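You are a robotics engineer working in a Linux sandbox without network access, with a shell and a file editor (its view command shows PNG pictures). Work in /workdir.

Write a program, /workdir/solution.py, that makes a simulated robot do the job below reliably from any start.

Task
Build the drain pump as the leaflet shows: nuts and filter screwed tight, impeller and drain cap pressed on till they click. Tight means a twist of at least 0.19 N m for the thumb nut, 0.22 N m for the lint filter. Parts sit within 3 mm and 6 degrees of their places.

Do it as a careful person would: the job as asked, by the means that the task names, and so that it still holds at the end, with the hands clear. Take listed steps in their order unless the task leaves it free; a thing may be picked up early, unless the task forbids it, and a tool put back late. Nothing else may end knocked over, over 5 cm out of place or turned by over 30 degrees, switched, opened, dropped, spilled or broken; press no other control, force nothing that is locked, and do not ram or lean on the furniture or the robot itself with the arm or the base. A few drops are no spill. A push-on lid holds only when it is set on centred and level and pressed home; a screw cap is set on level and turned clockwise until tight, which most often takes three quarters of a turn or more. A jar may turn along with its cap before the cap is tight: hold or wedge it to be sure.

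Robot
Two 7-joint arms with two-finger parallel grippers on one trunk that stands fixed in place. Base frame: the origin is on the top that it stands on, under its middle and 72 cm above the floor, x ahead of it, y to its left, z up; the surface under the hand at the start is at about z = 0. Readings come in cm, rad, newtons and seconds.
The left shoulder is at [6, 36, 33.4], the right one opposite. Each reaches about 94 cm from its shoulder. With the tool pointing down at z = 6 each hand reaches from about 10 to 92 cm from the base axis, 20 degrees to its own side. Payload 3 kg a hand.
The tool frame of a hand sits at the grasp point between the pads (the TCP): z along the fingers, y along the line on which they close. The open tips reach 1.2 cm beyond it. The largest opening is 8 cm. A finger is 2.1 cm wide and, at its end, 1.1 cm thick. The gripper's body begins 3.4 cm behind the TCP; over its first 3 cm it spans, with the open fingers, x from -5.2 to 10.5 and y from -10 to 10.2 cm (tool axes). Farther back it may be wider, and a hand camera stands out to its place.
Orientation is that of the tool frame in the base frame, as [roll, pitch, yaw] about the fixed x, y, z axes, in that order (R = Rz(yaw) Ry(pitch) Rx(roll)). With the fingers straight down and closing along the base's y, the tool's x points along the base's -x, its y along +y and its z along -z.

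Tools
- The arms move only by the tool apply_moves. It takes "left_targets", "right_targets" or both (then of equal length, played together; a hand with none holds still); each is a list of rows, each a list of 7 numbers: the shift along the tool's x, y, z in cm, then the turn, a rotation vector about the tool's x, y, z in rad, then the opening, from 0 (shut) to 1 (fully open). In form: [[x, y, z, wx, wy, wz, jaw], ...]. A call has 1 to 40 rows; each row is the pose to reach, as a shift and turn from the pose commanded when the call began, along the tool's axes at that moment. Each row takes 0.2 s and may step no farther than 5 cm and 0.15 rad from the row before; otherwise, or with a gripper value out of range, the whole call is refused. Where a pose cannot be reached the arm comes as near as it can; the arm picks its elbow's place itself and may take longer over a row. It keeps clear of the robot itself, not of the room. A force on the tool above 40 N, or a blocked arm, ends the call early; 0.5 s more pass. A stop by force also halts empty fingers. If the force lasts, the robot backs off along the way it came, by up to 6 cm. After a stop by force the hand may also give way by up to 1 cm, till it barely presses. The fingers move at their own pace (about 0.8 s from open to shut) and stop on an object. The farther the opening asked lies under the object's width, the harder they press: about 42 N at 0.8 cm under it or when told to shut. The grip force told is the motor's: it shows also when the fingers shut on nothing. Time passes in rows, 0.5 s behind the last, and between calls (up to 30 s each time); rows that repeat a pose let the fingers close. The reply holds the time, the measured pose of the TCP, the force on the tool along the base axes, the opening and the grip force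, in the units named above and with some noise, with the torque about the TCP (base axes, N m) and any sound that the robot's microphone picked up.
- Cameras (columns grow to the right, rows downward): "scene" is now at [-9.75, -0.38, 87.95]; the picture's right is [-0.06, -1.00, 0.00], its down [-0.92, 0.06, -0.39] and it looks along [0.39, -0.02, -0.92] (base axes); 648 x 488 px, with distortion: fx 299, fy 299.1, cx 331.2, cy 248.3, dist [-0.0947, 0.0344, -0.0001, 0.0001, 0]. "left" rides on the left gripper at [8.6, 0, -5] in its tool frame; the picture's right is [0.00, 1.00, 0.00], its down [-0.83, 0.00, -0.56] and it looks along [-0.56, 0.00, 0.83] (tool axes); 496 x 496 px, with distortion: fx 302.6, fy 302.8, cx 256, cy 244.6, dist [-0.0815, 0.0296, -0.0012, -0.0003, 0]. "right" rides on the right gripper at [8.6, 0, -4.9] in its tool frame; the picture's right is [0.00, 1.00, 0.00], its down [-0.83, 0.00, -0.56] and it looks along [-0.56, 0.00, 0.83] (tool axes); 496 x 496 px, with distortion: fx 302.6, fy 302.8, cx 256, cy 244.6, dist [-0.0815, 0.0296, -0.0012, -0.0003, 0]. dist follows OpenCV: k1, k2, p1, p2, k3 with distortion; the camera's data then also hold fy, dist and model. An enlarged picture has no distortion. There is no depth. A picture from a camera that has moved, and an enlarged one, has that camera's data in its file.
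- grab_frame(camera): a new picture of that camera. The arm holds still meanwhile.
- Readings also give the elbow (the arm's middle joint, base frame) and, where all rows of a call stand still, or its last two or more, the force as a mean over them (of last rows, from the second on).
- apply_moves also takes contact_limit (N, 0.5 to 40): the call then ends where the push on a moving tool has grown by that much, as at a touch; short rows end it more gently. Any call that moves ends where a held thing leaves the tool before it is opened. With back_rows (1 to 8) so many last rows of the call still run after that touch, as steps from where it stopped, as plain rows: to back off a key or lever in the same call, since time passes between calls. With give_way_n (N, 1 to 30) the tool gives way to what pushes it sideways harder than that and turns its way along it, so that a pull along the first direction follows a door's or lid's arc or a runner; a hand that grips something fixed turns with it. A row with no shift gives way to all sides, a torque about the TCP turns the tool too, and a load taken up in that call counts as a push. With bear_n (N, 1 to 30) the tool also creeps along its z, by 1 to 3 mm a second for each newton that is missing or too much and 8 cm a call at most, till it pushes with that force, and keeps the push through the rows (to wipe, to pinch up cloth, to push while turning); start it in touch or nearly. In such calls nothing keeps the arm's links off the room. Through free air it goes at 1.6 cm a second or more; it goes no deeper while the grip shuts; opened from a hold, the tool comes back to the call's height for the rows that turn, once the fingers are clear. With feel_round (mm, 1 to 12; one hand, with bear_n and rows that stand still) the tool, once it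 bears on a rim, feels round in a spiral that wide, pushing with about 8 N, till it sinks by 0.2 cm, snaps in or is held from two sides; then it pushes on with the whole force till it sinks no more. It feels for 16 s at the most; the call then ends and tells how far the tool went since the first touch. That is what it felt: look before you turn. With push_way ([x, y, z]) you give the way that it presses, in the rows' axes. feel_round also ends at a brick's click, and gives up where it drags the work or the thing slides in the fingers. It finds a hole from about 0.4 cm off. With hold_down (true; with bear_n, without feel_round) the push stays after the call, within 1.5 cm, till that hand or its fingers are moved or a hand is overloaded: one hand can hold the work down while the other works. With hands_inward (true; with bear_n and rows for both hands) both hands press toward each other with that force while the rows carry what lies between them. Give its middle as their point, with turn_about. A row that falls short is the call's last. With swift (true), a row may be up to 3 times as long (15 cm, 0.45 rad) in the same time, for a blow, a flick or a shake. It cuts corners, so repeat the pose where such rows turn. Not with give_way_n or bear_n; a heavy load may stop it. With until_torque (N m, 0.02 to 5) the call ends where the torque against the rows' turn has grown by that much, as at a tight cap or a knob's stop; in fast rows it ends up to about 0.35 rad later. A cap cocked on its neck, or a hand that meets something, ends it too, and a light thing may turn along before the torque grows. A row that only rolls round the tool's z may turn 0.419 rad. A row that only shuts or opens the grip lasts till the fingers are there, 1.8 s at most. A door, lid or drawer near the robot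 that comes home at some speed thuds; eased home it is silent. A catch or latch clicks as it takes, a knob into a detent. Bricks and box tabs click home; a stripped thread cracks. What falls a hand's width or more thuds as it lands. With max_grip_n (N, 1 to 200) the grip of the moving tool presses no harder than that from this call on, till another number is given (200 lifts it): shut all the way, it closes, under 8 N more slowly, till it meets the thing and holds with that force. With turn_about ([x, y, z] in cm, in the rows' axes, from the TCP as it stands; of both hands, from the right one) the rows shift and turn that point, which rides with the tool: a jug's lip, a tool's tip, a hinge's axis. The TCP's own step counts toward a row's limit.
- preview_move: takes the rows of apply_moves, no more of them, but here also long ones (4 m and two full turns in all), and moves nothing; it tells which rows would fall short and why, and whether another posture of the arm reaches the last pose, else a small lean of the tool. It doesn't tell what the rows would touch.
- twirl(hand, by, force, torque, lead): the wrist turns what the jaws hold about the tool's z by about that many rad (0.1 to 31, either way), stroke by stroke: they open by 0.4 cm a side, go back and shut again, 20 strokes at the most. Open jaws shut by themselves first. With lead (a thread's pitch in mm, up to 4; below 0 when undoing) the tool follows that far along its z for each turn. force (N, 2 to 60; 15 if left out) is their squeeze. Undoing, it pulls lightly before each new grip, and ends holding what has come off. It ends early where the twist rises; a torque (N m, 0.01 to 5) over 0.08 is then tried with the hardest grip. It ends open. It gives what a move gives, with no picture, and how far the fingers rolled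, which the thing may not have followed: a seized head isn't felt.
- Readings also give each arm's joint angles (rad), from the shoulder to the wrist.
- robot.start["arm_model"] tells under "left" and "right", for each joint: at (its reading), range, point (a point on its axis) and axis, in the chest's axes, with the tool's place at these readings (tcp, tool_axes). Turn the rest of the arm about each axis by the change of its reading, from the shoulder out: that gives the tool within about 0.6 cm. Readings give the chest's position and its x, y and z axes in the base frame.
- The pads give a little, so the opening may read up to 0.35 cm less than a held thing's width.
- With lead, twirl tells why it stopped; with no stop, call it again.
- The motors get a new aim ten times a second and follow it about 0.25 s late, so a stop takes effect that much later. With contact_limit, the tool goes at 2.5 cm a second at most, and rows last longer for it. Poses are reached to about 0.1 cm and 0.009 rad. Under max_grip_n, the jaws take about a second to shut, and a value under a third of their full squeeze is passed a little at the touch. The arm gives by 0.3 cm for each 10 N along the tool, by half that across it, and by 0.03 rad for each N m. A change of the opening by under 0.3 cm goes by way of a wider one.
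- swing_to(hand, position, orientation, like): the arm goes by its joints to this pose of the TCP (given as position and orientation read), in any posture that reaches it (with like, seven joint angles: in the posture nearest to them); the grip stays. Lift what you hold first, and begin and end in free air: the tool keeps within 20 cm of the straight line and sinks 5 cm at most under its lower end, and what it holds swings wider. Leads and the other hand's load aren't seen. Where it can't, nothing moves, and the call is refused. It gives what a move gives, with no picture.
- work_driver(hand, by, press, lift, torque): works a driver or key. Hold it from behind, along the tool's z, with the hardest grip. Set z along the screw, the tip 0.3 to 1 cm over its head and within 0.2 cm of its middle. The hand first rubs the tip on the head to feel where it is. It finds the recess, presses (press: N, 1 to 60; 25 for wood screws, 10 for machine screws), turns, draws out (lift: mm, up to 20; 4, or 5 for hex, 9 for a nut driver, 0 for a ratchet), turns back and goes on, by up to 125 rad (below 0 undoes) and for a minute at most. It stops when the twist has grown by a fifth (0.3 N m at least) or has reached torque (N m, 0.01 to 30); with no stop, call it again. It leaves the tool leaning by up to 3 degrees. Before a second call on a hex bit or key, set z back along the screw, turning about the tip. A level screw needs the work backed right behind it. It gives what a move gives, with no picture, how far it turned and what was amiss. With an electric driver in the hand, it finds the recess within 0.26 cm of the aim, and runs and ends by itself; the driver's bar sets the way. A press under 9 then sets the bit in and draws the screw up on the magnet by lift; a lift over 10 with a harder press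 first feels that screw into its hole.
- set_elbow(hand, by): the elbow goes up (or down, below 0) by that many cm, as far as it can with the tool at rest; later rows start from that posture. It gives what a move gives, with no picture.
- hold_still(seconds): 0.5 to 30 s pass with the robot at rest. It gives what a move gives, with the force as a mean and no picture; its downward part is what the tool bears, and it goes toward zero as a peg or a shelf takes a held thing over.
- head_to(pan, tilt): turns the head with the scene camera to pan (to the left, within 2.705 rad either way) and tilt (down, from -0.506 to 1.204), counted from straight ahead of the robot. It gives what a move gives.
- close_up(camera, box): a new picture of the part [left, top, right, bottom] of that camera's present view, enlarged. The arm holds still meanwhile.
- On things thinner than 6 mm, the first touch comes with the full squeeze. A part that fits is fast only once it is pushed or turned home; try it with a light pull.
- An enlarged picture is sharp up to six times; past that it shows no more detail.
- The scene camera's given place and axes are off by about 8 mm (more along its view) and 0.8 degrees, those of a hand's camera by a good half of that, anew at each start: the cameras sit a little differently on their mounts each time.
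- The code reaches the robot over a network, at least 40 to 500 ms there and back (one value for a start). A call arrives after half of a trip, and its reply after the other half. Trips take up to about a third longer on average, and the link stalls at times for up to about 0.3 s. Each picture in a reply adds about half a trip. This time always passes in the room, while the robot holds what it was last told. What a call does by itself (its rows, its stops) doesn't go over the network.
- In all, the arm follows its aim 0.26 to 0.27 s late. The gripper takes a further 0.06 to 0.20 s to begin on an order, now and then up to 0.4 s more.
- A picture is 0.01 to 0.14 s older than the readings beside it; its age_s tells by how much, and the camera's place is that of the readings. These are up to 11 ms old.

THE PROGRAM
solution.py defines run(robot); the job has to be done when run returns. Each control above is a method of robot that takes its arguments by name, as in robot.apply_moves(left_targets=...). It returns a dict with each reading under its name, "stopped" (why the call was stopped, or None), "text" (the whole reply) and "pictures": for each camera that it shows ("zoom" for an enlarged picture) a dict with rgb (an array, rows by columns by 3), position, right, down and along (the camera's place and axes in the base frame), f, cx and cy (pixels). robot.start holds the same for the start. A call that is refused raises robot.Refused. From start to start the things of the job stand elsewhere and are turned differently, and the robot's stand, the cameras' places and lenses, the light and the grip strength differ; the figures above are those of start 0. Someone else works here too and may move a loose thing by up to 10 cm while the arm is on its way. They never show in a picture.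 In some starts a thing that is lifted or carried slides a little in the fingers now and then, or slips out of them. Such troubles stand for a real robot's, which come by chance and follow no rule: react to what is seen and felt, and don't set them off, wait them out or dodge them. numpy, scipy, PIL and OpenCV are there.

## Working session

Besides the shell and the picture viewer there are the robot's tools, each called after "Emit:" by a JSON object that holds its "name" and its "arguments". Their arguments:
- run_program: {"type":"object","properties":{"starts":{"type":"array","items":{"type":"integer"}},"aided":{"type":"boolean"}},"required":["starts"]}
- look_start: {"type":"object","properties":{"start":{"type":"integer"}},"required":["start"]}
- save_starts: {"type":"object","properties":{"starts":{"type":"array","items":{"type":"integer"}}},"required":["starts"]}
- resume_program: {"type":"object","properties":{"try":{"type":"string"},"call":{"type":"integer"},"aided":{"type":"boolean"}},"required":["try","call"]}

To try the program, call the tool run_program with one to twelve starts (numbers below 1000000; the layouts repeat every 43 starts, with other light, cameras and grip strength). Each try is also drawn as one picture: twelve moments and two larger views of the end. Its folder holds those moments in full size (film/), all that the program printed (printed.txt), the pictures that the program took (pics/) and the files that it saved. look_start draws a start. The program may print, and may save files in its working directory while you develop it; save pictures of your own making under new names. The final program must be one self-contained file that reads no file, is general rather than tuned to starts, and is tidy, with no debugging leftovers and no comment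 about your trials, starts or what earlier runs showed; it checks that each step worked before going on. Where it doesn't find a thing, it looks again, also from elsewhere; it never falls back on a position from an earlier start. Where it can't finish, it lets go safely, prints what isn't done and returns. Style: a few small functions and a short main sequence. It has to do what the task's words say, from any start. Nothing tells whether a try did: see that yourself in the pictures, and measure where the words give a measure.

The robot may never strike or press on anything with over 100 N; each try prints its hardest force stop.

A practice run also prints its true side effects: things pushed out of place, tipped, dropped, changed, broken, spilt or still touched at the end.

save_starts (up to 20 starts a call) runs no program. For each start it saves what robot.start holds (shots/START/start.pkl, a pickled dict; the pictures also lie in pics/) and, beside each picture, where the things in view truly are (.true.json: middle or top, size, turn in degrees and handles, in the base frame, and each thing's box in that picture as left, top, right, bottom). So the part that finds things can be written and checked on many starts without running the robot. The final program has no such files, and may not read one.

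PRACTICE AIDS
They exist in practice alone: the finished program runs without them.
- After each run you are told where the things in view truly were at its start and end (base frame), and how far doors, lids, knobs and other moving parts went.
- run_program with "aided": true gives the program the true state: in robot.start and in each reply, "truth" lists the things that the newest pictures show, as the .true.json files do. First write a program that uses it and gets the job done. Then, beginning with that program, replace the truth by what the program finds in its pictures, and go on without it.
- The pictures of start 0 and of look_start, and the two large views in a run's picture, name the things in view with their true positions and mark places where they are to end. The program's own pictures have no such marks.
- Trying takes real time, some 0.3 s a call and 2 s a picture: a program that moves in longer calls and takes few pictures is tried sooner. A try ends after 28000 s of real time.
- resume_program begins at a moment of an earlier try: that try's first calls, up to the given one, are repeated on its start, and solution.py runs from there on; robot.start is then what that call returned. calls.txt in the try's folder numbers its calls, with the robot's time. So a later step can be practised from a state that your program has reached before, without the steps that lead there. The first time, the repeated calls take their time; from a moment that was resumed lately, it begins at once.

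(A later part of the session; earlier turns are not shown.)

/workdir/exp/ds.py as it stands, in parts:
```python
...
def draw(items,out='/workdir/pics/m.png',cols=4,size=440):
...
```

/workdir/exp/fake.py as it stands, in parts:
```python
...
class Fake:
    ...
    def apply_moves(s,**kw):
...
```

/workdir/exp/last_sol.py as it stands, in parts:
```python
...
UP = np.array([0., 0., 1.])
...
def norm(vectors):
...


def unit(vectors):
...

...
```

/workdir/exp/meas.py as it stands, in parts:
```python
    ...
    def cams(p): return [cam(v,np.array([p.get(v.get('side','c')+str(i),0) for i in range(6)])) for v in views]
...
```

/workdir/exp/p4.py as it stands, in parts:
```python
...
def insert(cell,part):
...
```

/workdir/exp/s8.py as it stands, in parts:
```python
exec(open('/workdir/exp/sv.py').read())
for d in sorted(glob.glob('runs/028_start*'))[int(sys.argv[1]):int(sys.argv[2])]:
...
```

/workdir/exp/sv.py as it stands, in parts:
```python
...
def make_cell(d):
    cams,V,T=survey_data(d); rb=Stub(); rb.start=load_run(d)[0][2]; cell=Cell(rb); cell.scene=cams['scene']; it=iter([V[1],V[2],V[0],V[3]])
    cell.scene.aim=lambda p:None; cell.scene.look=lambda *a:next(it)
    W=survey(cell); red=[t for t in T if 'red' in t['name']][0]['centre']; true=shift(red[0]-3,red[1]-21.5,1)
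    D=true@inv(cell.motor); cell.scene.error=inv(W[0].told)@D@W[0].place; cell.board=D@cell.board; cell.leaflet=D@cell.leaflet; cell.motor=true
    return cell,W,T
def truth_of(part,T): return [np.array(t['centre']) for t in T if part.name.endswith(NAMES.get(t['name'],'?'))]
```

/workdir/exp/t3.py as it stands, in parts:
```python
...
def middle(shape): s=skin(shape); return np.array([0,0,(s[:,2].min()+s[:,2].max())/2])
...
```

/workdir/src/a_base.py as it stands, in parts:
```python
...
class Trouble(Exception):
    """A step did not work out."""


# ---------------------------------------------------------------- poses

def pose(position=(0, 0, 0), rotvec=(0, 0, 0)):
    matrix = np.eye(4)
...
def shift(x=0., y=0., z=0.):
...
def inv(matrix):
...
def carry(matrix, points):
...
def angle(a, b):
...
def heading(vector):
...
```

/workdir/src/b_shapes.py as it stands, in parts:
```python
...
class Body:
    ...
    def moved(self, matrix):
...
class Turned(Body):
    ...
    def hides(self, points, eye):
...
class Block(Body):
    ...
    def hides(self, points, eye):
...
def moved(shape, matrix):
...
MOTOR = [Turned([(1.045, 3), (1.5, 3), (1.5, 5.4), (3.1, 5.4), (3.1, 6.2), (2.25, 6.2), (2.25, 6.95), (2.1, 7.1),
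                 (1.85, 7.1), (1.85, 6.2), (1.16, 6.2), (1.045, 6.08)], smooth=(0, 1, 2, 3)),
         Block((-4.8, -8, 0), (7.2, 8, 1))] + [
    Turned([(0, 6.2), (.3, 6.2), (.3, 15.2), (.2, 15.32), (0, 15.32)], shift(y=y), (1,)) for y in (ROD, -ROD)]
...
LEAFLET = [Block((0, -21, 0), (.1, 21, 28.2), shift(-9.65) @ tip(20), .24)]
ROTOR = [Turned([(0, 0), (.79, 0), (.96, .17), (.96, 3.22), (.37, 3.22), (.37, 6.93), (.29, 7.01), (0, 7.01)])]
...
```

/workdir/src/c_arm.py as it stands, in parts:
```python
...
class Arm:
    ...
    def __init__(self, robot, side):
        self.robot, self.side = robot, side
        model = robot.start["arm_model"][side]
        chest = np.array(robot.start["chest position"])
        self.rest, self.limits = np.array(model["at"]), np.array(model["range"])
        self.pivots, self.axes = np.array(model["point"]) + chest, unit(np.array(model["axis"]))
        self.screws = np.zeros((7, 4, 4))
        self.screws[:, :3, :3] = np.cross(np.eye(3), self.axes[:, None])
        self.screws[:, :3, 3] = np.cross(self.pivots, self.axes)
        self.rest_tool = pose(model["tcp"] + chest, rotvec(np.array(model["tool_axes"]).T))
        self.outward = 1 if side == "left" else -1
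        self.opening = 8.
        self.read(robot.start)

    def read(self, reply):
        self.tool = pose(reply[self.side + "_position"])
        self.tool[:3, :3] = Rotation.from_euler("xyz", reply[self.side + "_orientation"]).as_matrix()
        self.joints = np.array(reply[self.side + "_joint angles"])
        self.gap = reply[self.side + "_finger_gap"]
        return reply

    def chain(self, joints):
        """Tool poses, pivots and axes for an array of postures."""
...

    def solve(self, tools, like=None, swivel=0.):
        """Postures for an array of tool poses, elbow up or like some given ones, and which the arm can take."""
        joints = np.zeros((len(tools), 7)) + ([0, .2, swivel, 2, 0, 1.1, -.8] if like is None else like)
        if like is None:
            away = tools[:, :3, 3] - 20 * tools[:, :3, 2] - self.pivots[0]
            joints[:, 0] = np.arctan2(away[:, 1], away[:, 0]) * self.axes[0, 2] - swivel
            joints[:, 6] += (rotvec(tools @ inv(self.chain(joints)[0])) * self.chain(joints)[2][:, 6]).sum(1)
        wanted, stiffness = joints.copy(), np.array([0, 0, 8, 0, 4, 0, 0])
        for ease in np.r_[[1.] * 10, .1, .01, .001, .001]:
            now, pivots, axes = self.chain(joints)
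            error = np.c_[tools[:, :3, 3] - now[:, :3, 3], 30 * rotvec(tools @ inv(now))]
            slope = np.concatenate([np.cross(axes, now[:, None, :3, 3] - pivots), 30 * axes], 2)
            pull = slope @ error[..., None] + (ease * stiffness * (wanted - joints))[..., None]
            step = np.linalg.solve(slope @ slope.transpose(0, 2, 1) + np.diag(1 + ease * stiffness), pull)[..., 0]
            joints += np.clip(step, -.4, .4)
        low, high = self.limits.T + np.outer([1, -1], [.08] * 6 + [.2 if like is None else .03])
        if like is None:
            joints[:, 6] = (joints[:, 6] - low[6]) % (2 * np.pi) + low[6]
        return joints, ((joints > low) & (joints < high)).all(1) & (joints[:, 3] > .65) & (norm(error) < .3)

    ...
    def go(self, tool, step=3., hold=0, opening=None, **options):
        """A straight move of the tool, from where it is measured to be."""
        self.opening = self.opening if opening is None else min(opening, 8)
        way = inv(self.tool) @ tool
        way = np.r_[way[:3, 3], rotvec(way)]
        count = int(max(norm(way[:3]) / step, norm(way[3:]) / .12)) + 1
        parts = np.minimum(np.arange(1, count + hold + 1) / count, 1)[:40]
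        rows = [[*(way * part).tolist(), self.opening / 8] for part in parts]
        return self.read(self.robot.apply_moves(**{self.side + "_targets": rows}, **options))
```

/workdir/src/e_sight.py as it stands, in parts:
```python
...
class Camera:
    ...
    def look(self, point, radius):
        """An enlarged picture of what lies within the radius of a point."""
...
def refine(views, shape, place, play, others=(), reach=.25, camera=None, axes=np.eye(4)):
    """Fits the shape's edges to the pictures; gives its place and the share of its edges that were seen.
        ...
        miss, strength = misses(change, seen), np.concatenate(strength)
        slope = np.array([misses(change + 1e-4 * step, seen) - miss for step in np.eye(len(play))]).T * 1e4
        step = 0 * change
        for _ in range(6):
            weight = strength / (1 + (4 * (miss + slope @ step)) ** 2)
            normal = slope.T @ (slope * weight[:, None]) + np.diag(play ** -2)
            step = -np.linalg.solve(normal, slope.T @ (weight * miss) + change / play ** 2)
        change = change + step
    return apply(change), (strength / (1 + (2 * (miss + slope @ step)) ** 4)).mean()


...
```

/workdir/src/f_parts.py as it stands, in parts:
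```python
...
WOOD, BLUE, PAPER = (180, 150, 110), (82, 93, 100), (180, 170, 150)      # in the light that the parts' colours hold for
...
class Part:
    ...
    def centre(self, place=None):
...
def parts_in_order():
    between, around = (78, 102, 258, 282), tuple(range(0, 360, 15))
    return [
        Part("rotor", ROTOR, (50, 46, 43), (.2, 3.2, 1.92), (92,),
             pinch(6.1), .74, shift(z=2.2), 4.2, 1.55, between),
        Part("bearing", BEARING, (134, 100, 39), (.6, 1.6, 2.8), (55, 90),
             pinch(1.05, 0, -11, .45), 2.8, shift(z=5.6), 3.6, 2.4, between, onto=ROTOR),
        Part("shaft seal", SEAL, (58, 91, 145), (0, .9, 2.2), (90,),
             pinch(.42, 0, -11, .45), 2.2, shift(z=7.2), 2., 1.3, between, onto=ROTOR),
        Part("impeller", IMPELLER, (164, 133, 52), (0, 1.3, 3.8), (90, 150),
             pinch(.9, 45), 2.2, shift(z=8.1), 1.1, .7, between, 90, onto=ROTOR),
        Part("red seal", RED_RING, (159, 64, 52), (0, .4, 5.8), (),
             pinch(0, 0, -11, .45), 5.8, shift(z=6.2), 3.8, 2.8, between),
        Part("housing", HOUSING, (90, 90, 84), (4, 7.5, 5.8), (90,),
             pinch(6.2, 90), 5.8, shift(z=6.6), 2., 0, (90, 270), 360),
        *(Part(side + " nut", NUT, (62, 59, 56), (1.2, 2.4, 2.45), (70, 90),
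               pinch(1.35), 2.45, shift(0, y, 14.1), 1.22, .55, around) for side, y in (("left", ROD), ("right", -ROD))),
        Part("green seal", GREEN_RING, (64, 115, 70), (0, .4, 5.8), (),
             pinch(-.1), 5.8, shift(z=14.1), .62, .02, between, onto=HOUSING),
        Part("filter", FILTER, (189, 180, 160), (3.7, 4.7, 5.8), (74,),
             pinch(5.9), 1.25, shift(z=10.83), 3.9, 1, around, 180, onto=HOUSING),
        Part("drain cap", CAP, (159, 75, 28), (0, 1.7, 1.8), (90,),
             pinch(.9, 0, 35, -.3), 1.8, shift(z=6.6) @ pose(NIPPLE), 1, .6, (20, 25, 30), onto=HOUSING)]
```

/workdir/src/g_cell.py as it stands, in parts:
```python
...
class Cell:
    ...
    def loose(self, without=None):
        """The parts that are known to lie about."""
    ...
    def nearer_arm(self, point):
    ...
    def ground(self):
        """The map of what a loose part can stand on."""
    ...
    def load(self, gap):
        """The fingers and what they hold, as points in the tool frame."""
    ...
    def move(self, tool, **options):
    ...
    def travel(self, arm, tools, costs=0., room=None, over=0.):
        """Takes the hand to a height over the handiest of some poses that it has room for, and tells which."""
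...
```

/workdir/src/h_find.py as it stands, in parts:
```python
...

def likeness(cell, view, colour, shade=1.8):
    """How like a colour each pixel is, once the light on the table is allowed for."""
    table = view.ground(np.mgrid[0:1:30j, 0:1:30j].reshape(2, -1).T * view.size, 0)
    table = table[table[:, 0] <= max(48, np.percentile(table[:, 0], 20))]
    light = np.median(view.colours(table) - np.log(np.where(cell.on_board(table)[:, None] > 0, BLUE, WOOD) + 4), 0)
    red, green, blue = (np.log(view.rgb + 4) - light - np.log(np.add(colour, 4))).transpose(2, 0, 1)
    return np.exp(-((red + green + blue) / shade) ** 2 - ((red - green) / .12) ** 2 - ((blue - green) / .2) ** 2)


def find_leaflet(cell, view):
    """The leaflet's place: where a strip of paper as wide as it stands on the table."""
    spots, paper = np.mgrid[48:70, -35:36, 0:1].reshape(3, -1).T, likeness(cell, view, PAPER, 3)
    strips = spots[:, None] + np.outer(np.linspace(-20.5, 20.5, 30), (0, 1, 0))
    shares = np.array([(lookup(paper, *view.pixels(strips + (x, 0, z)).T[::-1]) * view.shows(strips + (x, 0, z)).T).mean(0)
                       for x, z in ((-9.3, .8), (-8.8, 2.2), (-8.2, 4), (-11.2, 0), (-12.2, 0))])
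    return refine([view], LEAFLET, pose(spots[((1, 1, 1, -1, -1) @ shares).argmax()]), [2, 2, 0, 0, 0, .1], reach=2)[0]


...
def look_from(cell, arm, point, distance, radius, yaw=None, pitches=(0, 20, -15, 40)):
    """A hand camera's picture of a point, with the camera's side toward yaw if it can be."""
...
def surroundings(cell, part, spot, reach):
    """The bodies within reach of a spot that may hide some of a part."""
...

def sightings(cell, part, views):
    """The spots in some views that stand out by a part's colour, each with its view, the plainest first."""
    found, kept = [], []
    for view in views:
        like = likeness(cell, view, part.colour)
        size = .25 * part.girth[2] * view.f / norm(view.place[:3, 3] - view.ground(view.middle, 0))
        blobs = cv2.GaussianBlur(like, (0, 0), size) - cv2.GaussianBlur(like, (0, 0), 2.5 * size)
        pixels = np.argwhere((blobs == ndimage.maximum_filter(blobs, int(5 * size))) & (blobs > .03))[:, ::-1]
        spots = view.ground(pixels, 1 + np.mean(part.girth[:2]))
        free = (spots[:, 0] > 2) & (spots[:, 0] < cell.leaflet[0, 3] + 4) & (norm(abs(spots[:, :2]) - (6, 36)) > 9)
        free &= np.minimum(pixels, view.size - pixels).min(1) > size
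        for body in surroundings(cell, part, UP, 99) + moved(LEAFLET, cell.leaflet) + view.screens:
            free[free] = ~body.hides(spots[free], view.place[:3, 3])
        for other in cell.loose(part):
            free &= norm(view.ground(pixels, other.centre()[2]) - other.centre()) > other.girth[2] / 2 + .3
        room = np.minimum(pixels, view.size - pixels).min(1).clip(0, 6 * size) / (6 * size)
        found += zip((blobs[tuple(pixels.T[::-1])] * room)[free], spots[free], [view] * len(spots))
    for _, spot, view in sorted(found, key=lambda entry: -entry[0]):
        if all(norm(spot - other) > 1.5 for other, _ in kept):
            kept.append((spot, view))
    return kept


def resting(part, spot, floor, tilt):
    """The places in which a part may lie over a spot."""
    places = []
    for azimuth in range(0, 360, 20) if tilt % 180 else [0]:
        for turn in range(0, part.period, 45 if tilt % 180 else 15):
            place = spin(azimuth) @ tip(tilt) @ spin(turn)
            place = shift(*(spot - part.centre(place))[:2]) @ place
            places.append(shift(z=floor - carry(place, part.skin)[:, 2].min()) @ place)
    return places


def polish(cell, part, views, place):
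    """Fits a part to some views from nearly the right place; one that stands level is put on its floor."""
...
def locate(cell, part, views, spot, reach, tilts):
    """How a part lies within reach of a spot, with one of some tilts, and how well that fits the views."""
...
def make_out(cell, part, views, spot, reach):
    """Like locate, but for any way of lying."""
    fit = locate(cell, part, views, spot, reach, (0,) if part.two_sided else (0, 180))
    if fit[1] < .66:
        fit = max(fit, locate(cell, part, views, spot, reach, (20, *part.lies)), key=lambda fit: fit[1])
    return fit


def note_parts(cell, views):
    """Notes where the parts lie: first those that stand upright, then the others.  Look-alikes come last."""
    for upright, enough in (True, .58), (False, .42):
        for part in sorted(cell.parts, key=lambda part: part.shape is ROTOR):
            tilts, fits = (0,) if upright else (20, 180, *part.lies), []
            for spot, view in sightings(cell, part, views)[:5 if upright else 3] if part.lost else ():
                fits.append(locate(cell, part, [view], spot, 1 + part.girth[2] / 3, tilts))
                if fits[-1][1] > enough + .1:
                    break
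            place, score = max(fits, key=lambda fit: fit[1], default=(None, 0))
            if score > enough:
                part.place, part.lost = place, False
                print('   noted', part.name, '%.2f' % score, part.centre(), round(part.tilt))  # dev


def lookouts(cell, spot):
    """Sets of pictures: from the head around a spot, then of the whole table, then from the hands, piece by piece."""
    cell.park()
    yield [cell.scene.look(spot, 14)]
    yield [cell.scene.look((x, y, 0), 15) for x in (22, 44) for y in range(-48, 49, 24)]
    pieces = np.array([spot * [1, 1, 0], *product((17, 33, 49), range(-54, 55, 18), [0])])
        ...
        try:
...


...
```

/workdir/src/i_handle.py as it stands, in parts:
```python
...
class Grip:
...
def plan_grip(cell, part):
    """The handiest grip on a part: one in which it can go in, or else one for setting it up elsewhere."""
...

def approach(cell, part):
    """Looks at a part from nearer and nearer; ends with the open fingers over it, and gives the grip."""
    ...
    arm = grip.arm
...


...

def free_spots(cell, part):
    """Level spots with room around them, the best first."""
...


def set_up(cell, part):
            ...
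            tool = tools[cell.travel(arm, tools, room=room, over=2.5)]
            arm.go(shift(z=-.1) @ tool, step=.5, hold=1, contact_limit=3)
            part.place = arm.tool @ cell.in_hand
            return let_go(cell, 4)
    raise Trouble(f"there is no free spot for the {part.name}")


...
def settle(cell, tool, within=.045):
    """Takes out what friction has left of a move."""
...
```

View /workdir/pics/m.png

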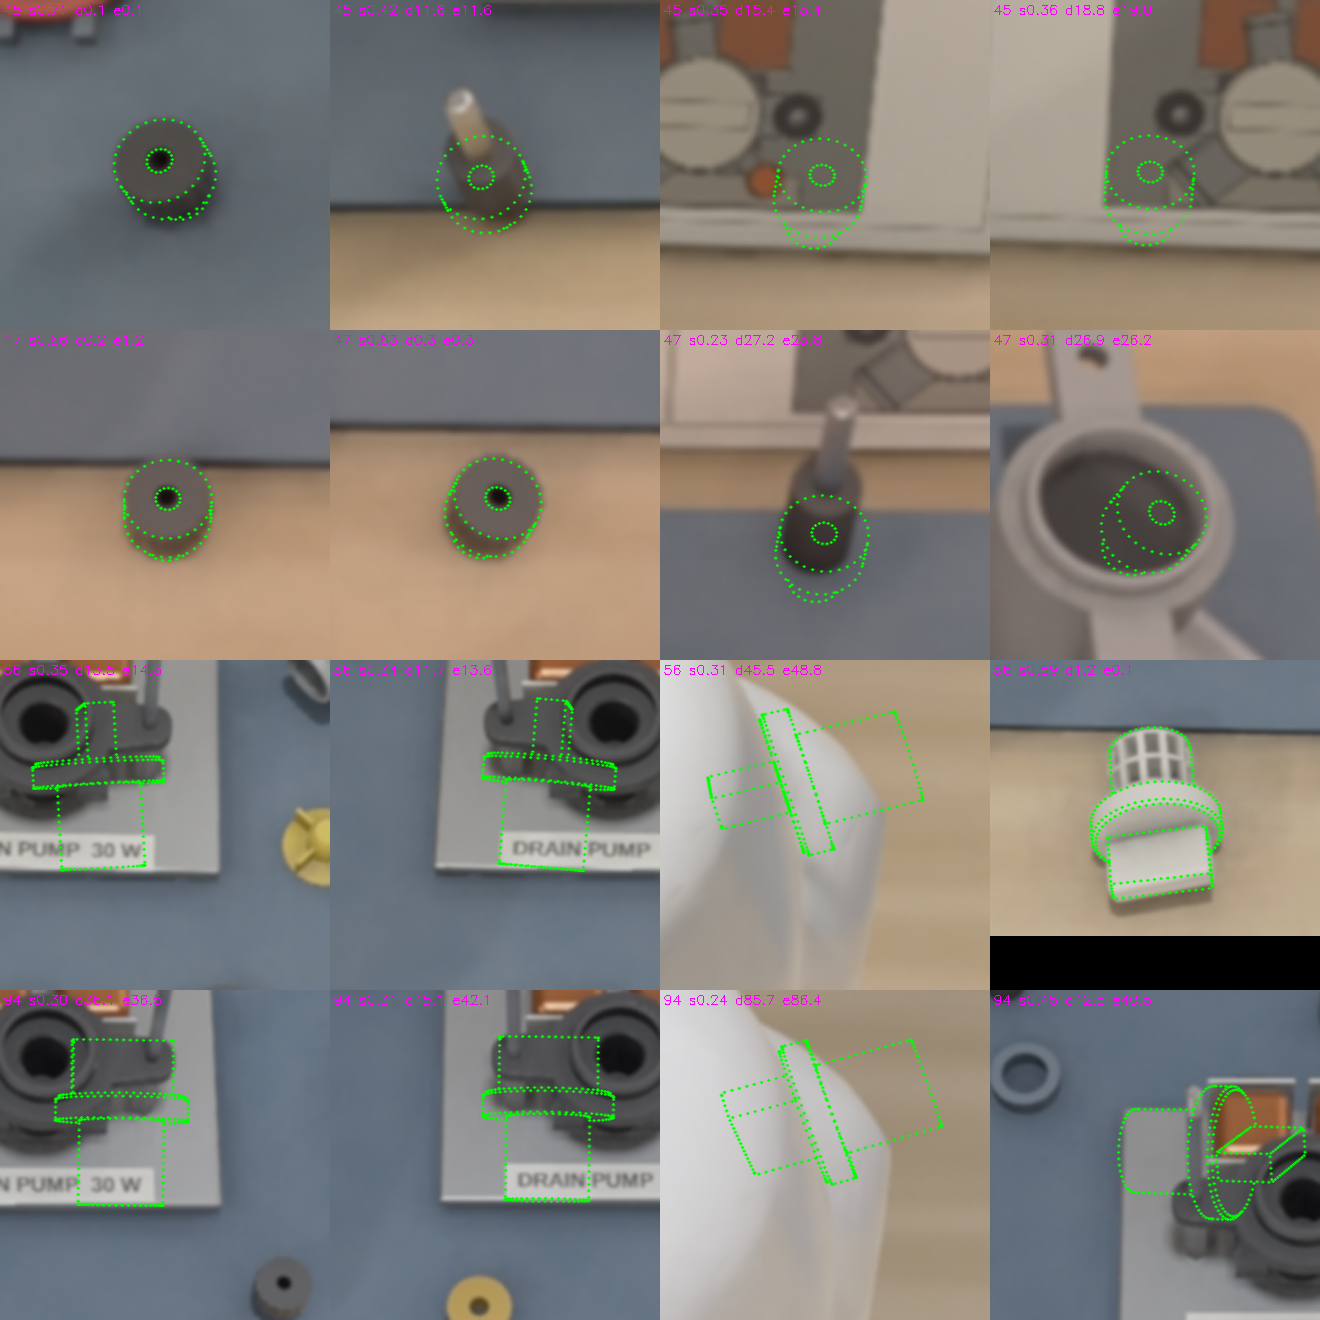

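```bash
cd /workdir && python3 - <<'E'
p='/workdir/src/h_find.py'; s=open(p).read()
a=s.index('def sightings'); b=s.index('def resting')
s=s[:a]+'''def promise(cell, part, view, spots):
    """How likely it is that what shows at some spots is a part that lies about, and not something known."""
    eye, pixels = view.place[:3, 3], view.pixels(spots)
    free = (spots[:, 0] > 2) & (spots[:, 0] < cell.leaflet[0, 3] + 4) & (norm(abs(spots[:, :2]) - (6, 36)) > 9)
    for body in surroundings(cell, part, UP, 99) + moved(LEAFLET, cell.leaflet) + view.screens:
        free[free] = ~body.hides(spots[free], eye)
    for other in cell.loose(part):
        free &= norm(view.ground(pixels, other.centre()[2]) - other.centre()) > other.girth[2] / 2 + .3
    doubtful = MOTOR[1].moved(cell.motor).hides(view.ground(pixels, 1), eye)
    for arm in cell.arms:
        if arm is not view.camera.arm:
            doubtful |= (norm(np.cross(arm.links() - eye, unit(spots - eye)[:, None])) < 7.5).any(1)
    return free * np.where(doubtful, .25, 1)


def sightings(cell, part, views):
    """The spots in some views that stand out by a part's colour, each with its view, the plainest first."""
    found, kept = [], []
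    for view in views:
        like = likeness(cell, view, part.colour)
        size = .25 * part.girth[2] * view.f / norm(view.place[:3, 3] - view.ground(view.middle, 0))
        blobs = cv2.GaussianBlur(like, (0, 0), size) - cv2.GaussianBlur(like, (0, 0), 2.5 * size)
        peaks = (blobs == ndimage.maximum_filter(blobs, int(5 * size))) & (blobs > .03)
        pixels = np.argwhere(peaks)[:, ::-1]
        spots = view.ground(pixels, 1 + np.mean(part.girth[:2]))
        room = (np.minimum(pixels, view.size - pixels).min(1) / size - 1).clip(0, 4) / 4
        found += zip(blobs[peaks] * room * promise(cell, part, view, spots), spots, [view] * len(spots))
    for strength, spot, view in sorted(found, key=lambda entry: -entry[0]):
        if strength > .01 and all(norm(spot - other) > 1.5 for other, _ in kept):
            kept.append((spot, view))
    return kept


'''+s[b:]
a=s.index('def note_parts'); b=s.index('def lookouts')
s=s[:a]+'''def candidates(cell, part, views, tilts, count):
    """The places at which a part may show in some views, each with its merit, the best first."""
    fits = []
    for spot, view in sightings(cell, part, views)[:count]:
        place, score = locate(cell, part, [view], spot, 1 + part.girth[2] / 3, tilts)
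        fits.append((place, score - .04 * len(fits)))
        if score > .68:
            break
    return sorted(fits, key=lambda fit: -fit[1])


def note_parts(cell, views):
    """Notes where the parts lie: first those that stand upright, then the others.  The rotor, much like a nut, is last."""
    for upright, enough in (True, .56), (False, .42):
        for part in sorted(cell.parts, key=lambda part: part.shape is ROTOR):
            fits = part.lost and candidates(cell, part, views, (0,) if upright else (20, 180, *part.lies), 4)
            if fits and fits[0][1] > enough:
                part.place, part.lost = fits[0][0], False
                print('   noted', part.name, '%.2f' % fits[0][1], part.centre(), round(part.tilt))  # dev


'''+s[b:]
open(p,'w').write(s)
p='/workdir/src/c_arm.py'; s=open(p).read()
s=s.replace('''    def solve(self''','''    def links(self):
        """Points along the middle of the arm, from its foot to its tool."""
        corners = np.vstack([self.pivots[0] * (1, 1, 0), self.chain(self.joints[None])[1][0], self.tool[:3, 3]])
        return np.vstack(np.linspace(corners[:-1], corners[1:], 8))

    def solve(self''')
open(p,'w').write(s)
p='/workdir/exp/sv.py'; s=open(p).read()
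s=s.replace("cell.scene=cams['scene'];","cell.scene=cams['scene']; cell.arms=[cams[k].arm for k in('left','right')];")
open(p,'w').write(s)
E
export OMP_NUM_THREADS=1; python3 exp/s8.py 0 6 > /tmp/a.txt 2>&1 & python3 exp/s8.py 6 12 > /tmp/b.txt 2>&1; wait; cat /tmp/a.txt /tmp/b.txt
```

```text
start100 leaf [ 1.05 -0.22] t 3 13  | shaft seal s51 e0.7 tilt 14/51
start104 leaf [ 1.13 -0.05] t 3 11  | impeller s79 e0.5 tilt 17/17
_start43 leaf [1.5  0.64] t 3 7  | shaft seal s68 e0.6 tilt 15/36 | impeller s72 e0.4 tilt 14/23 | drain cap s76 e0.2 tilt 13/90
_start45 leaf [ 0.96 -0.02] t 3 12  | right nut s63 e18.7 tilt 58/0
_start47 leaf [ 0.93 -0.11] t 3 10  | bearing s66 e0.6 tilt 0/37 | impeller s72 e0.3 tilt 19/23 | left nut s66 e1.2 tilt 9/0
_start52 leaf [ 1.29 -0.03] t 4 9  | right nut s61 e42.9 tilt 87/0
_start53 leaf [1.  3.8] t 4 19  | right nut s74 e17.4 tilt 65/0 | filter LOST [array([ 16.2, -43.4,   3.6])] [0]
_start56 leaf [ 0.86 -0.19] t 2 21  | bearing s73 e0.4 tilt 11/12 | filter s59 e0.1 tilt 74/75
_start60 leaf [ 0.98 -0.17] t 4 11  | left nut s65 e0.3 tilt 8/0 | right nut s58 e0.9 tilt 0/90
_start89 leaf [ 1.15 -0.15] t 3 23  | filter s66 e0.1 tilt 75/75
_start94 leaf [ 0.97 -0.1 ] t 2 16  | filter s62 e0.2 tilt 75/75
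_start98 leaf [ 0.97 -0.04] t 2 10  | bearing s70 e1.0 tilt 91/90
```

```bash
cd /workdir && cat > exp/s9.py <<'E'
exec(open('/workdir/exp/sv.py').read())
items=[]
def crop(v,c,r):
    w=copy(v); px=v.pixels(c[None])[0]; h=int(r*v.f/norm(v.place[:3,3]-c)); x,y=(px-h).astype(int).clip(0); w.rgb=v.rgb[y:y+2*h,x:x+2*h]; w.tone=v.tone[y:y+2*h,x:x+2*h]; w.middle=v.middle-(x,y); w.size=np.array(w.rgb.shape[1::-1]); return w
def best(W,c): return min(W,key=lambda v:norm(v.pixels(c[None])[0]-v.size/2))
for n in(45,52,53):
    d=f'runs/028_start{n}'; cell,W,T=make_cell(d); note_parts(cell,W); p=cell.parts[7]; tr=truth_of(p,T); print(tr,[q.centre() for q in cell.parts[6:8]])
    for c in (tr+tr)[:2]: items.append((crop(best(W,c),c,5),[],'true'))
    for q in cell.parts[6:8]: items.append((crop(best(W,q.centre()),q.centre(),5),[(q.shape,q.place)],q.name))
draw(items,cols=4,size=330)
E
python3 exp/s9.py | grep -v noted
```

```text
   survey 0.67
[array([25.8, 24.4,  2.2]), array([ 36.6, -19. ,   2.2])] [array([25.76, 24.54,  2.2 ]), array([51.09, -7.23,  1.15])]
   survey 0.74
[array([ 15.4, -14.3,   1.2]), array([ 12.7, -17.3,   1.3])] [array([ 15.26, -14.28,   1.2 ]), array([49.08, 12.24,  1.2 ])]
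   survey 0.67
[array([ 19.1, -28.8,   1.2])] [array([ 19.  , -28.82,   1.2 ]), array([ 34.3 , -37.26,   2.13])]
```

View /workdir/pics/m.png

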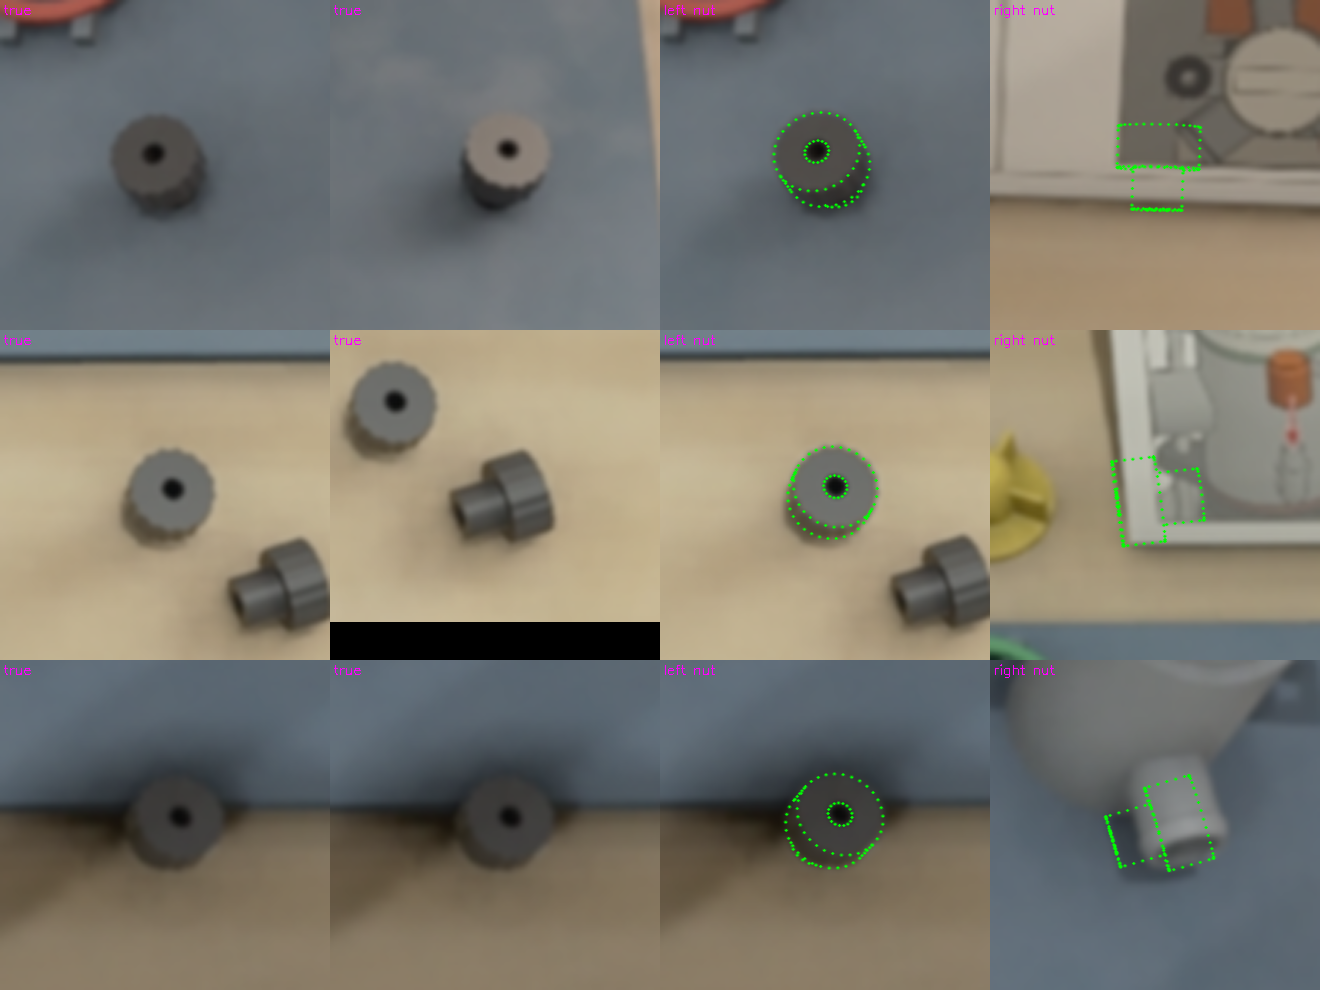

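```bash
cd /workdir && python3 - <<'E'
p='/workdir/src/h_find.py'; s=open(p).read()
s=s.replace('''    for body in surroundings(cell, part, UP, 99) + moved(LEAFLET, cell.leaflet) + view.screens:
        free[free] = ~body.hides(spots[free], eye)
''','''    free &= ~LEAFLET[0].moved(cell.leaflet).hides(view.ground(pixels, 0), eye)
    for body in surroundings(cell, part, UP, 99) + view.screens:
        free[free] = ~body.hides(spots[free], eye)
''')
s=s.replace("def likeness(cell, view, colour, shade=1.8):","def likeness(cell, view, colour):").replace("/ shade)","/ 2.4)").replace("likeness(cell, view, PAPER, 3)","likeness(cell, view, PAPER)")
s=s.replace('''        fits.append((place, score - .04 * len(fits)))
        if score > .68:
''','''        score *= promise(cell, part, view, part.centre(place)[None])[0] > 0
        fits.append((place, score - .04 * len(fits)))
        if score > .68:
''')
open(p,'w').write(s)
p='/workdir/src/f_parts.py'; s=open(p).read()
s=s.replace("(62, 59, 56)","(74, 70, 67)")
open(p,'w').write(s)
p='/workdir/src/e_sight.py'; s=open(p).read()
s=s.replace("(strength / (1 + (2 * (miss + slope @ step)) ** 4)).mean()","(strength / (1 + (2 * (miss + slope @ step)) ** 4)).sum() / (len(miss) + 5)")
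open(p,'w').write(s)
E
export OMP_NUM_THREADS=1; python3 exp/s8.py 0 6 > /tmp/a.txt 2>&1 & python3 exp/s8.py 6 12 > /tmp/b.txt 2>&1; wait; cat /tmp/a.txt /tmp/b.txt
```

```text
start100 leaf [ 1.05 -0.22] t 3 11  | shaft seal s49 e0.7 tilt 14/51
start104 leaf [ 1.13 -0.05] t 2 11  | impeller s77 e0.5 tilt 17/17
_start43 leaf [1.5  0.64] t 2 7  | shaft seal s66 e0.6 tilt 15/36 | impeller s70 e0.4 tilt 14/23 | drain cap s70 e0.2 tilt 13/90
_start45 leaf [ 0.96 -0.02] t 2 10 
_start47 leaf [ 0.93 -0.11] t 3 9  | bearing s63 e0.6 tilt 0/37 | impeller s70 e0.3 tilt 19/23 | left nut s62 e1.2 tilt 9/0
_start52 leaf [ 1.29 -0.03] t 3 8  | right nut s52 e0.1 tilt 88/90
_start53 leaf [1.  3.8] t 2 25  | right nut LOST [array([ 19.1, -28.8,   1.2])] [0] | filter LOST [array([ 16.2, -43.4,   3.6])] [0]
_start56 leaf [ 0.86 -0.19] t 2 23  | bearing s69 e0.4 tilt 11/12 | filter s59 e0.1 tilt 74/75
_start60 leaf [ 0.98 -0.17] t 3 14  | left nut s61 e0.3 tilt 8/0 | right nut s63 e0.2 tilt 91/90
_start89 leaf [ 1.15 -0.15] t 3 22  | filter s65 e0.1 tilt 75/75
_start94 leaf [0.98 0.42] t 3 25  | filter s61 e0.2 tilt 75/75
_start98 leaf [ 0.97 -0.04] t 3 10  | bearing s67 e1.0 tilt 91/90
```

```bash
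cd /workdir && python3 - <<'E'
p='/workdir/src/h_find.py'; s=open(p).read()
s=s.replace("    if fit[1] < .66:\n","    if fit[1] < .66 or 5 < angle(fit[0][:3, 2], UP) < 175:\n")
open(p,'w').write(s)

p='/workdir/src/i_handle.py'; s=open(p).read()
a=s.index('def approach'); b=s.index('def free_spots')
s=s[:a]+'''def examine(cell, part):
    """Finds from near by how a part lies, and gives the pictures; none if it is not where it was."""
    grip, spot, views = plan_grip(cell, part), part.centre(), []
    arm = grip.arm if grip else cell.nearer_arm(spot)
    yaw = heading(grip.tool[:3, 0] if grip else spot - cell.motor[:3, 3])
    for turn, enough in (0, .62), (70, .47):
        views.insert(0, look_from(cell, arm, spot, 15, part.radius + 3.5, yaw + turn))
        place, score = make_out(cell, part, views, spot, 3)
        print('   far %.2f' % score, part.centre(place), round(angle(place[:3, 2], UP)))  # dev
        if score > enough:
            part.place = place
            return views
    part.lost = True


def search(cell, part):
    """Looks everywhere for a part, and gives near pictures of it."""
    refuted = []
    for views in lookouts(cell, cell.motor[:3, 3] + (10, 0, 0) if part.place is None else part.centre()):
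        for tilts in (0,), (20, 180, *part.lies):
            for place, score in candidates(cell, part, views, tilts, 4)[:2]:
                print('   candidate %.2f' % score, part.centre(place), round(angle(place[:3, 2], UP)))  # dev
                if score > .42 and sum(norm(part.centre(place) - spot) < 2 for spot in refuted) < 1 + (score > .6):
                    refuted.append(part.centre(place))
                    part.place, part.lost = place, False
                    if near := examine(cell, part):
                        return near
    raise Missing(f"the {part.name} is nowhere to be seen")


def approach(cell, part):
    """Looks at a part from nearer and nearer; ends with the open fingers over it, and gives the grip."""
    views = not part.lost and examine(cell, part) or search(cell, part)
    for _ in range(3):
        grip = plan_grip(cell, part)
        if not grip:
            raise Trouble(f"there is no room for the fingers at the {part.name}")
        grip.arm.opening, seen = grip.width + 1.2, part.place
        rise = carry(part.place, part.skin)[:, 2].max() + 3 - grip.tool[2, 3]
        cell.travel(grip.arm, [grip.tool], room=cell.room(grip.arm, part), over=rise)
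        views.insert(0, cell.cameras[grip.arm].look(part.centre(), part.radius + 1.5))
        part.place, score = polish(cell, part, views, seen)
        others = surroundings(cell, part, part.centre(), 6)
        print('   near %.2f %.2f' % (score, refine(views[:1], part.shape, part.place, [.05] * 3 + [0] * 3, others)[1]), part.centre(), round(part.tilt), grip.arm.side, 'final' if grip.final else 'cross', round(heading(grip.tool[:3, 0])))  # dev
        if refine(views[:1], part.shape, part.place, [.05] * 3 + [0] * 3, others)[1] < .4:
            break
        if angle(seen[:3, 2], part.place[:3, 2]) < 5 and norm(part.centre(seen) - part.centre()) < .3:
            turn = part.place @ inv(seen) if part.period > 1 and part.tilt < 1 else pose(part.centre() - part.centre(seen))
            return Grip(grip.arm, turn @ grip.tool, grip.width, grip.final)
    raise Trouble(f"the {part.name} is not where it was just seen")


def take(cell, part, grip):
    arm = grip.arm
    cell.move(shift(z=.8) @ grip.tool, contact_limit=8)
    cell.move(grip.tool, hold=1, contact_limit=8)
    settle(cell, grip.tool, .08)
    arm.go(arm.tool, opening=0)
    print('   gap', arm.gap, grip.width)  # dev
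    if abs(arm.gap + .1 - grip.width) > .4:
        let_go(cell, widen=max(1, grip.width + 1 - arm.gap))
        raise Trouble(f"the fingers did not close on the {part.name}")
    cell.held, cell.in_hand = part, inv(arm.tool) @ part.place
    cell.in_hand[1, 3] -= carry(cell.in_hand, part.middle[None])[0, 1]
    cell.move(shift(z=3) @ arm.tool, step=1.5)


def let_go(cell, rise=4., widen=1.):
    arm, cell.held = cell.arm, None
    arm.go(shift(z=arm.sag()) @ arm.tool, opening=arm.gap + widen)
    cell.move(shift(z=rise) @ arm.tool, hold=1)


'''+s[b:]
s=s.replace('''            arm.go(shift(z=-.1) @ tool, step=.5, hold=1, contact_limit=3)
            part.place = arm.tool @ cell.in_hand
            return let_go(cell, 4)
''','''            arm.go(shift(z=-.1) @ tool, step=.5, hold=1, contact_limit=3)
            part.place = arm.tool @ cell.in_hand
            print('   set up', part.centre(), round(part.tilt), '%.2f' % (arm.tool - tool)[2, 3])  # dev
            return let_go(cell)
''')
open(p,'w').write(s)

p='/workdir/src/a_base.py'; s=open(p).read()
s=s.replace('''    """A step did not work out."""
''','''    """A step did not work out."""


class Missing(Exception):
    """A part cannot be found at all."""
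''')
open(p,'w').write(s)

p='/workdir/src/c_arm.py'; s=open(p).read()
s=s.replace('''        self.gap = reply[self.side + "_finger_gap"]
        return reply
''','''        self.gap = reply[self.side + "_finger_gap"]
        self.clicks += "snap" in str(reply.get("heard"))
        return reply
''').replace("self.opening = 8.\n","self.opening, self.clicks = 8., 0\n")
s=s.replace('''        return self.read(self.robot.apply_moves(**{self.side + "_targets": rows}, **options))
''','''        return self.play(rows, **options)

    def play(self, rows, **options):
        return self.read(self.robot.apply_moves(**{self.side + "_targets": [[*row, self.opening / 8] for row in rows]}, **options))

    def bear(self, force, rows=3, **options):
        """Presses straight down with a force."""
        return self.play([[0] * 6] * rows, bear_n=force, push_way=(-self.tool[2, :3]).tolist(), **options)

    def roll(self, turn, step, **options):
        """Turns the tool about its own axis, clockwise as seen from the wrist."""
        turns = np.linspace(0, turn, int(abs(turn) / step) + 2)[1:41]
        return self.play([[0] * 5 + [float(part)] for part in turns], **options)

    def roll_left(self):
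        """How far the wrist can still turn clockwise."""
        sense = np.sign(self.axes[6] @ self.rest_tool[:3, 2])
        return ((self.limits[6] - self.joints[6]) * sense).max() - .3

    def sag(self):
        """How far the arm has given way to a push from below."""
        return .04 * self.push if self.push > 2 else 0
''').replace('''        rows = [[*(way * part).tolist(), self.opening / 8] for part in parts]
        return self.play(rows, **options)''','''        return self.play(np.outer(parts, way).tolist(), **options)''')
s=s.replace('''        self.gap = reply[self.side + "_finger_gap"]
''','''        self.gap, self.push = reply[self.side + "_finger_gap"], reply[self.side + "_force"][2]
''')
open(p,'w').write(s)
E
python3 - <<'E'
import pickle
L=pickle.load(open('/workdir/runs/027_start1/log.pkl','rb'))
k=0
for n,a,r in L:
    if n=='apply_moves' and ('bear_n' in a or k):
        s='left' if 'left_targets' in a else 'right'
        print({x:y for x,y in a.items() if 'targ' not in x},a[s+'_targets'][-1],r[s+'_position'],r[s+'_force'],r[s+'_finger_gap']); 
        if 'feel_round' in a: print(r['text'][:1500])
        k=3 if 'bear_n' in a else k-1
S=L[0][2]
import numpy as np
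for s in('left','right'):
    m=S['arm_model'][s]; print(s,m['range'][6],m['axis'][6],m['tool_axes'][2])
E
```

```text
{'bear_n': 5, 'push_way': [-0.0019999986666669333, -0.008592530667198518, 0.9999610834537848]} [0, 0, 0, 0, 0, 0, 0.0] [30.59, 12.02, 15.25] [-1.9, -3.6, 4.7] 5.73
{'bear_n': 10, 'push_way': [0.003999989333341867, -0.008592479111997328, 0.9999550836852837]} [0, 0, 0, 0, 0, 0, 0.0] [30.58, 12.03, 15.23] [-1.9, -4.9, 8.4] 5.73
{} [-0.0015119959680056638, 0.0032479571043353417, -0.3779830216330371, 3.037103362786915e-19, 2.011712615295334e-19, -2.1709403025249315e-18, 0.0] [30.58, 12.03, 15.24] [0.3, -0.5, 2.5] 5.73
{} [-1.7763568394002505e-15, 0.0, 0.0, 3.037103362786915e-19, 2.011712615295334e-19, -2.1709403025249315e-18, 0.84125] [30.58, 12.02, 15.23] [0.6, 0.2, 0.8] 6.75
{} [-0.011999968000026229, 0.025777437335992914, -2.9998652510558514, 3.037103362786915e-19, 2.011712615295334e-19, -2.1709403025249315e-18, 0.84125] [30.45, 12.14, 18.02] [0.0, -0.7, 0.4] 6.75
{'bear_n': 5, 'push_way': [-0.0029999955000020243, -0.0075925464727090025, 0.9999666760772877], 'feel_round': 3} [0, 0, 0, 0, 0, 0, 0.0] [30.51, 16.58, 18.19] [0.3, 0.2, 0.3] 2.32
clock: 575.9
left_position: [10.0, 76.02, 38.0]
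left_orientation: [-3.141, -0.002, -1.661]
left_force: [0.3, -0.7, -1.0]
left_mean force: [-0.03, -0.13, 0.01]
left_moment: [-0.03, 0.03, -0.01]
left_finger_gap: 1.65
left_grip_force: 0.1
left_joint angles: [-1.424, -0.482, -0.042, 2.429, -0.021, 1.194, 0.026]
left_elbow: [4.49, 28.89, 65.36]
right_position: [30.51, 16.58, 18.19]
right_orientation: [3.133, 0.002, -1.599]
right_force: [0.3, 0.2, 0.3]
right_mean force: [-1.34, 0.02, 4.4]
right_moment: [0.01, -0.04, 0.02]
right_finger_gap: 2.32
right_grip_force: 36.5
right_joint angles: [1.115, 0.291, 0.017, 2.098, 0.005, 0.754, -0.414]
right_elbow: [13.33, -20.58, 61.22]
right joints allow a turn about the tool's z of: [2.618, -3.84]
the right tool went since the first touch: [-0.11, -0.02, -0.5]
chest position: [0.01, -0.01, 33.41]
chest axes: [[1.0, 0.0, 0.0], [0.0, 1.0, 0.0], [0.0, 0.0, 1.0]]
head pan, tilt: [-0.002, 1.168]
stopped in row 3 (right hand): it sank and bears again, or is held from two sides; the commanded pose is now the measured one
{} [-3.1499742746632364e-05, 3.416577580139801e-05, -0.004499760045376888, 4.878071064475523e-20, -2.5330318452021806e-19, 1.5495948785898577e-18, 0.0] [30.42, 16.62, 17.55] [0.1, -0.8, 0.5] 2.33
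{} [3.552713678800501e-15, 3.552713678800501e-15, 0.0, 4.878071064475523e-20, -2.5330318452021806e-19, 1.5495948785898577e-18, 0.41625] [30.42, 16.62, 17.54] [-1.0, -0.6, -0.2] 3.31
{} [-0.02099982850041826, 0.0227771838654931, -2.9998400302512955, 4.878071064475523e-20, -2.5330318452021806e-19, 1.5495948785898577e-18, 0.41625] [30.38, 16.46, 20.5] [0.0, 0.1, 0.4] 3.31
{'bear_n': 5, 'push_way': [0.044984814037660234, -0.0075848944485749845, 0.9989588759714793], 'feel_round': 3} [0, 0, 0, 0, 0, 0, 0.0] [30.4, 11.83, 16.01] [1.5, -0.9, 0.6] 5.71
clock: 1065.5
left_position: [30.4, 11.83, 16.01]
left_orientation: [3.112, 0.047, 1.78]
left_force: [1.5, -0.9, 0.6]
left_mean force: [-0.63, -0.14, 4.84]
left_moment: [0.0, -0.03, 0.02]
left_finger_gap: 5.71
left_grip_force: 36.8
left_joint angles: [0.764, -0.288, 0.021, 2.934, 0.016, 0.44, -0.593]
left_elbow: [5.24, 36.53, 65.62]
right_position: [10.0, -76.05, 38.06]
right_orientation: [3.141, 0.0, 1.661]
right_force: [0.1, -1.3, 0.4]
right_mean force: [-0.06, -0.02, -0.03]
right_moment: [0.03, 0.03, -0.03]
right_finger_gap: 3.37
right_grip_force: 0.0
right_joint angles: [-1.426, -0.482, -0.038, 2.429, -0.021, 1.194, 0.028]
right_elbow: [4.77, -28.95, 65.3]
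left joints allow a turn about the tool's z of: [3.84, -3.491]
the left tool went since the first touch: [-0.13, -0.01, -0.39]
chest position: [0.01, -0.01, 33.41]
chest axes: [[1.0, 0.0, 0.0], [0.0, 1.0, 0.0], [0.0, 0.0, 1.0]]
head pan, tilt: [-0.002, 1.168]
stopped in row 3 (left hand): it sank and bears again, or is held from two sides; the commanded pose is now the measured one
{} [-0.0012685328480994684, 0.000798002828290123, -0.026958375616853658, 3.743588215583246e-18, 2.573452578210846e-18, -7.954098235974879e-18, 0.0] [30.41, 11.83, 16.01] [-0.4, -2.2, 0.0] 5.71
{} [1.7763568394002505e-15, 0.0, -1.7763568394002505e-15, -4.796927476050779e-18, -5.226428308881896e-18, -2.1465898424783195e-17, 0.83875] [30.41, 11.83, 16.0] [0.5, 0.1, -0.2] 6.66
{} [-0.140948094233325, 0.08267605744379125, -2.995546411634706, -4.796927476050779e-18, -5.226428308881896e-18, -2.1465898424783195e-17, 0.83875] [30.41, 11.81, 19.0] [-0.2, 0.8, 0.0] 6.66
left [-3.64774, 2.07694] [0.0, 0.0, 1.0] [0.0, 0.0, -1.0]
right [-3.64774, 2.07694] [0.0, 0.0, -1.0] [0.0, 0.0, -1.0]
```

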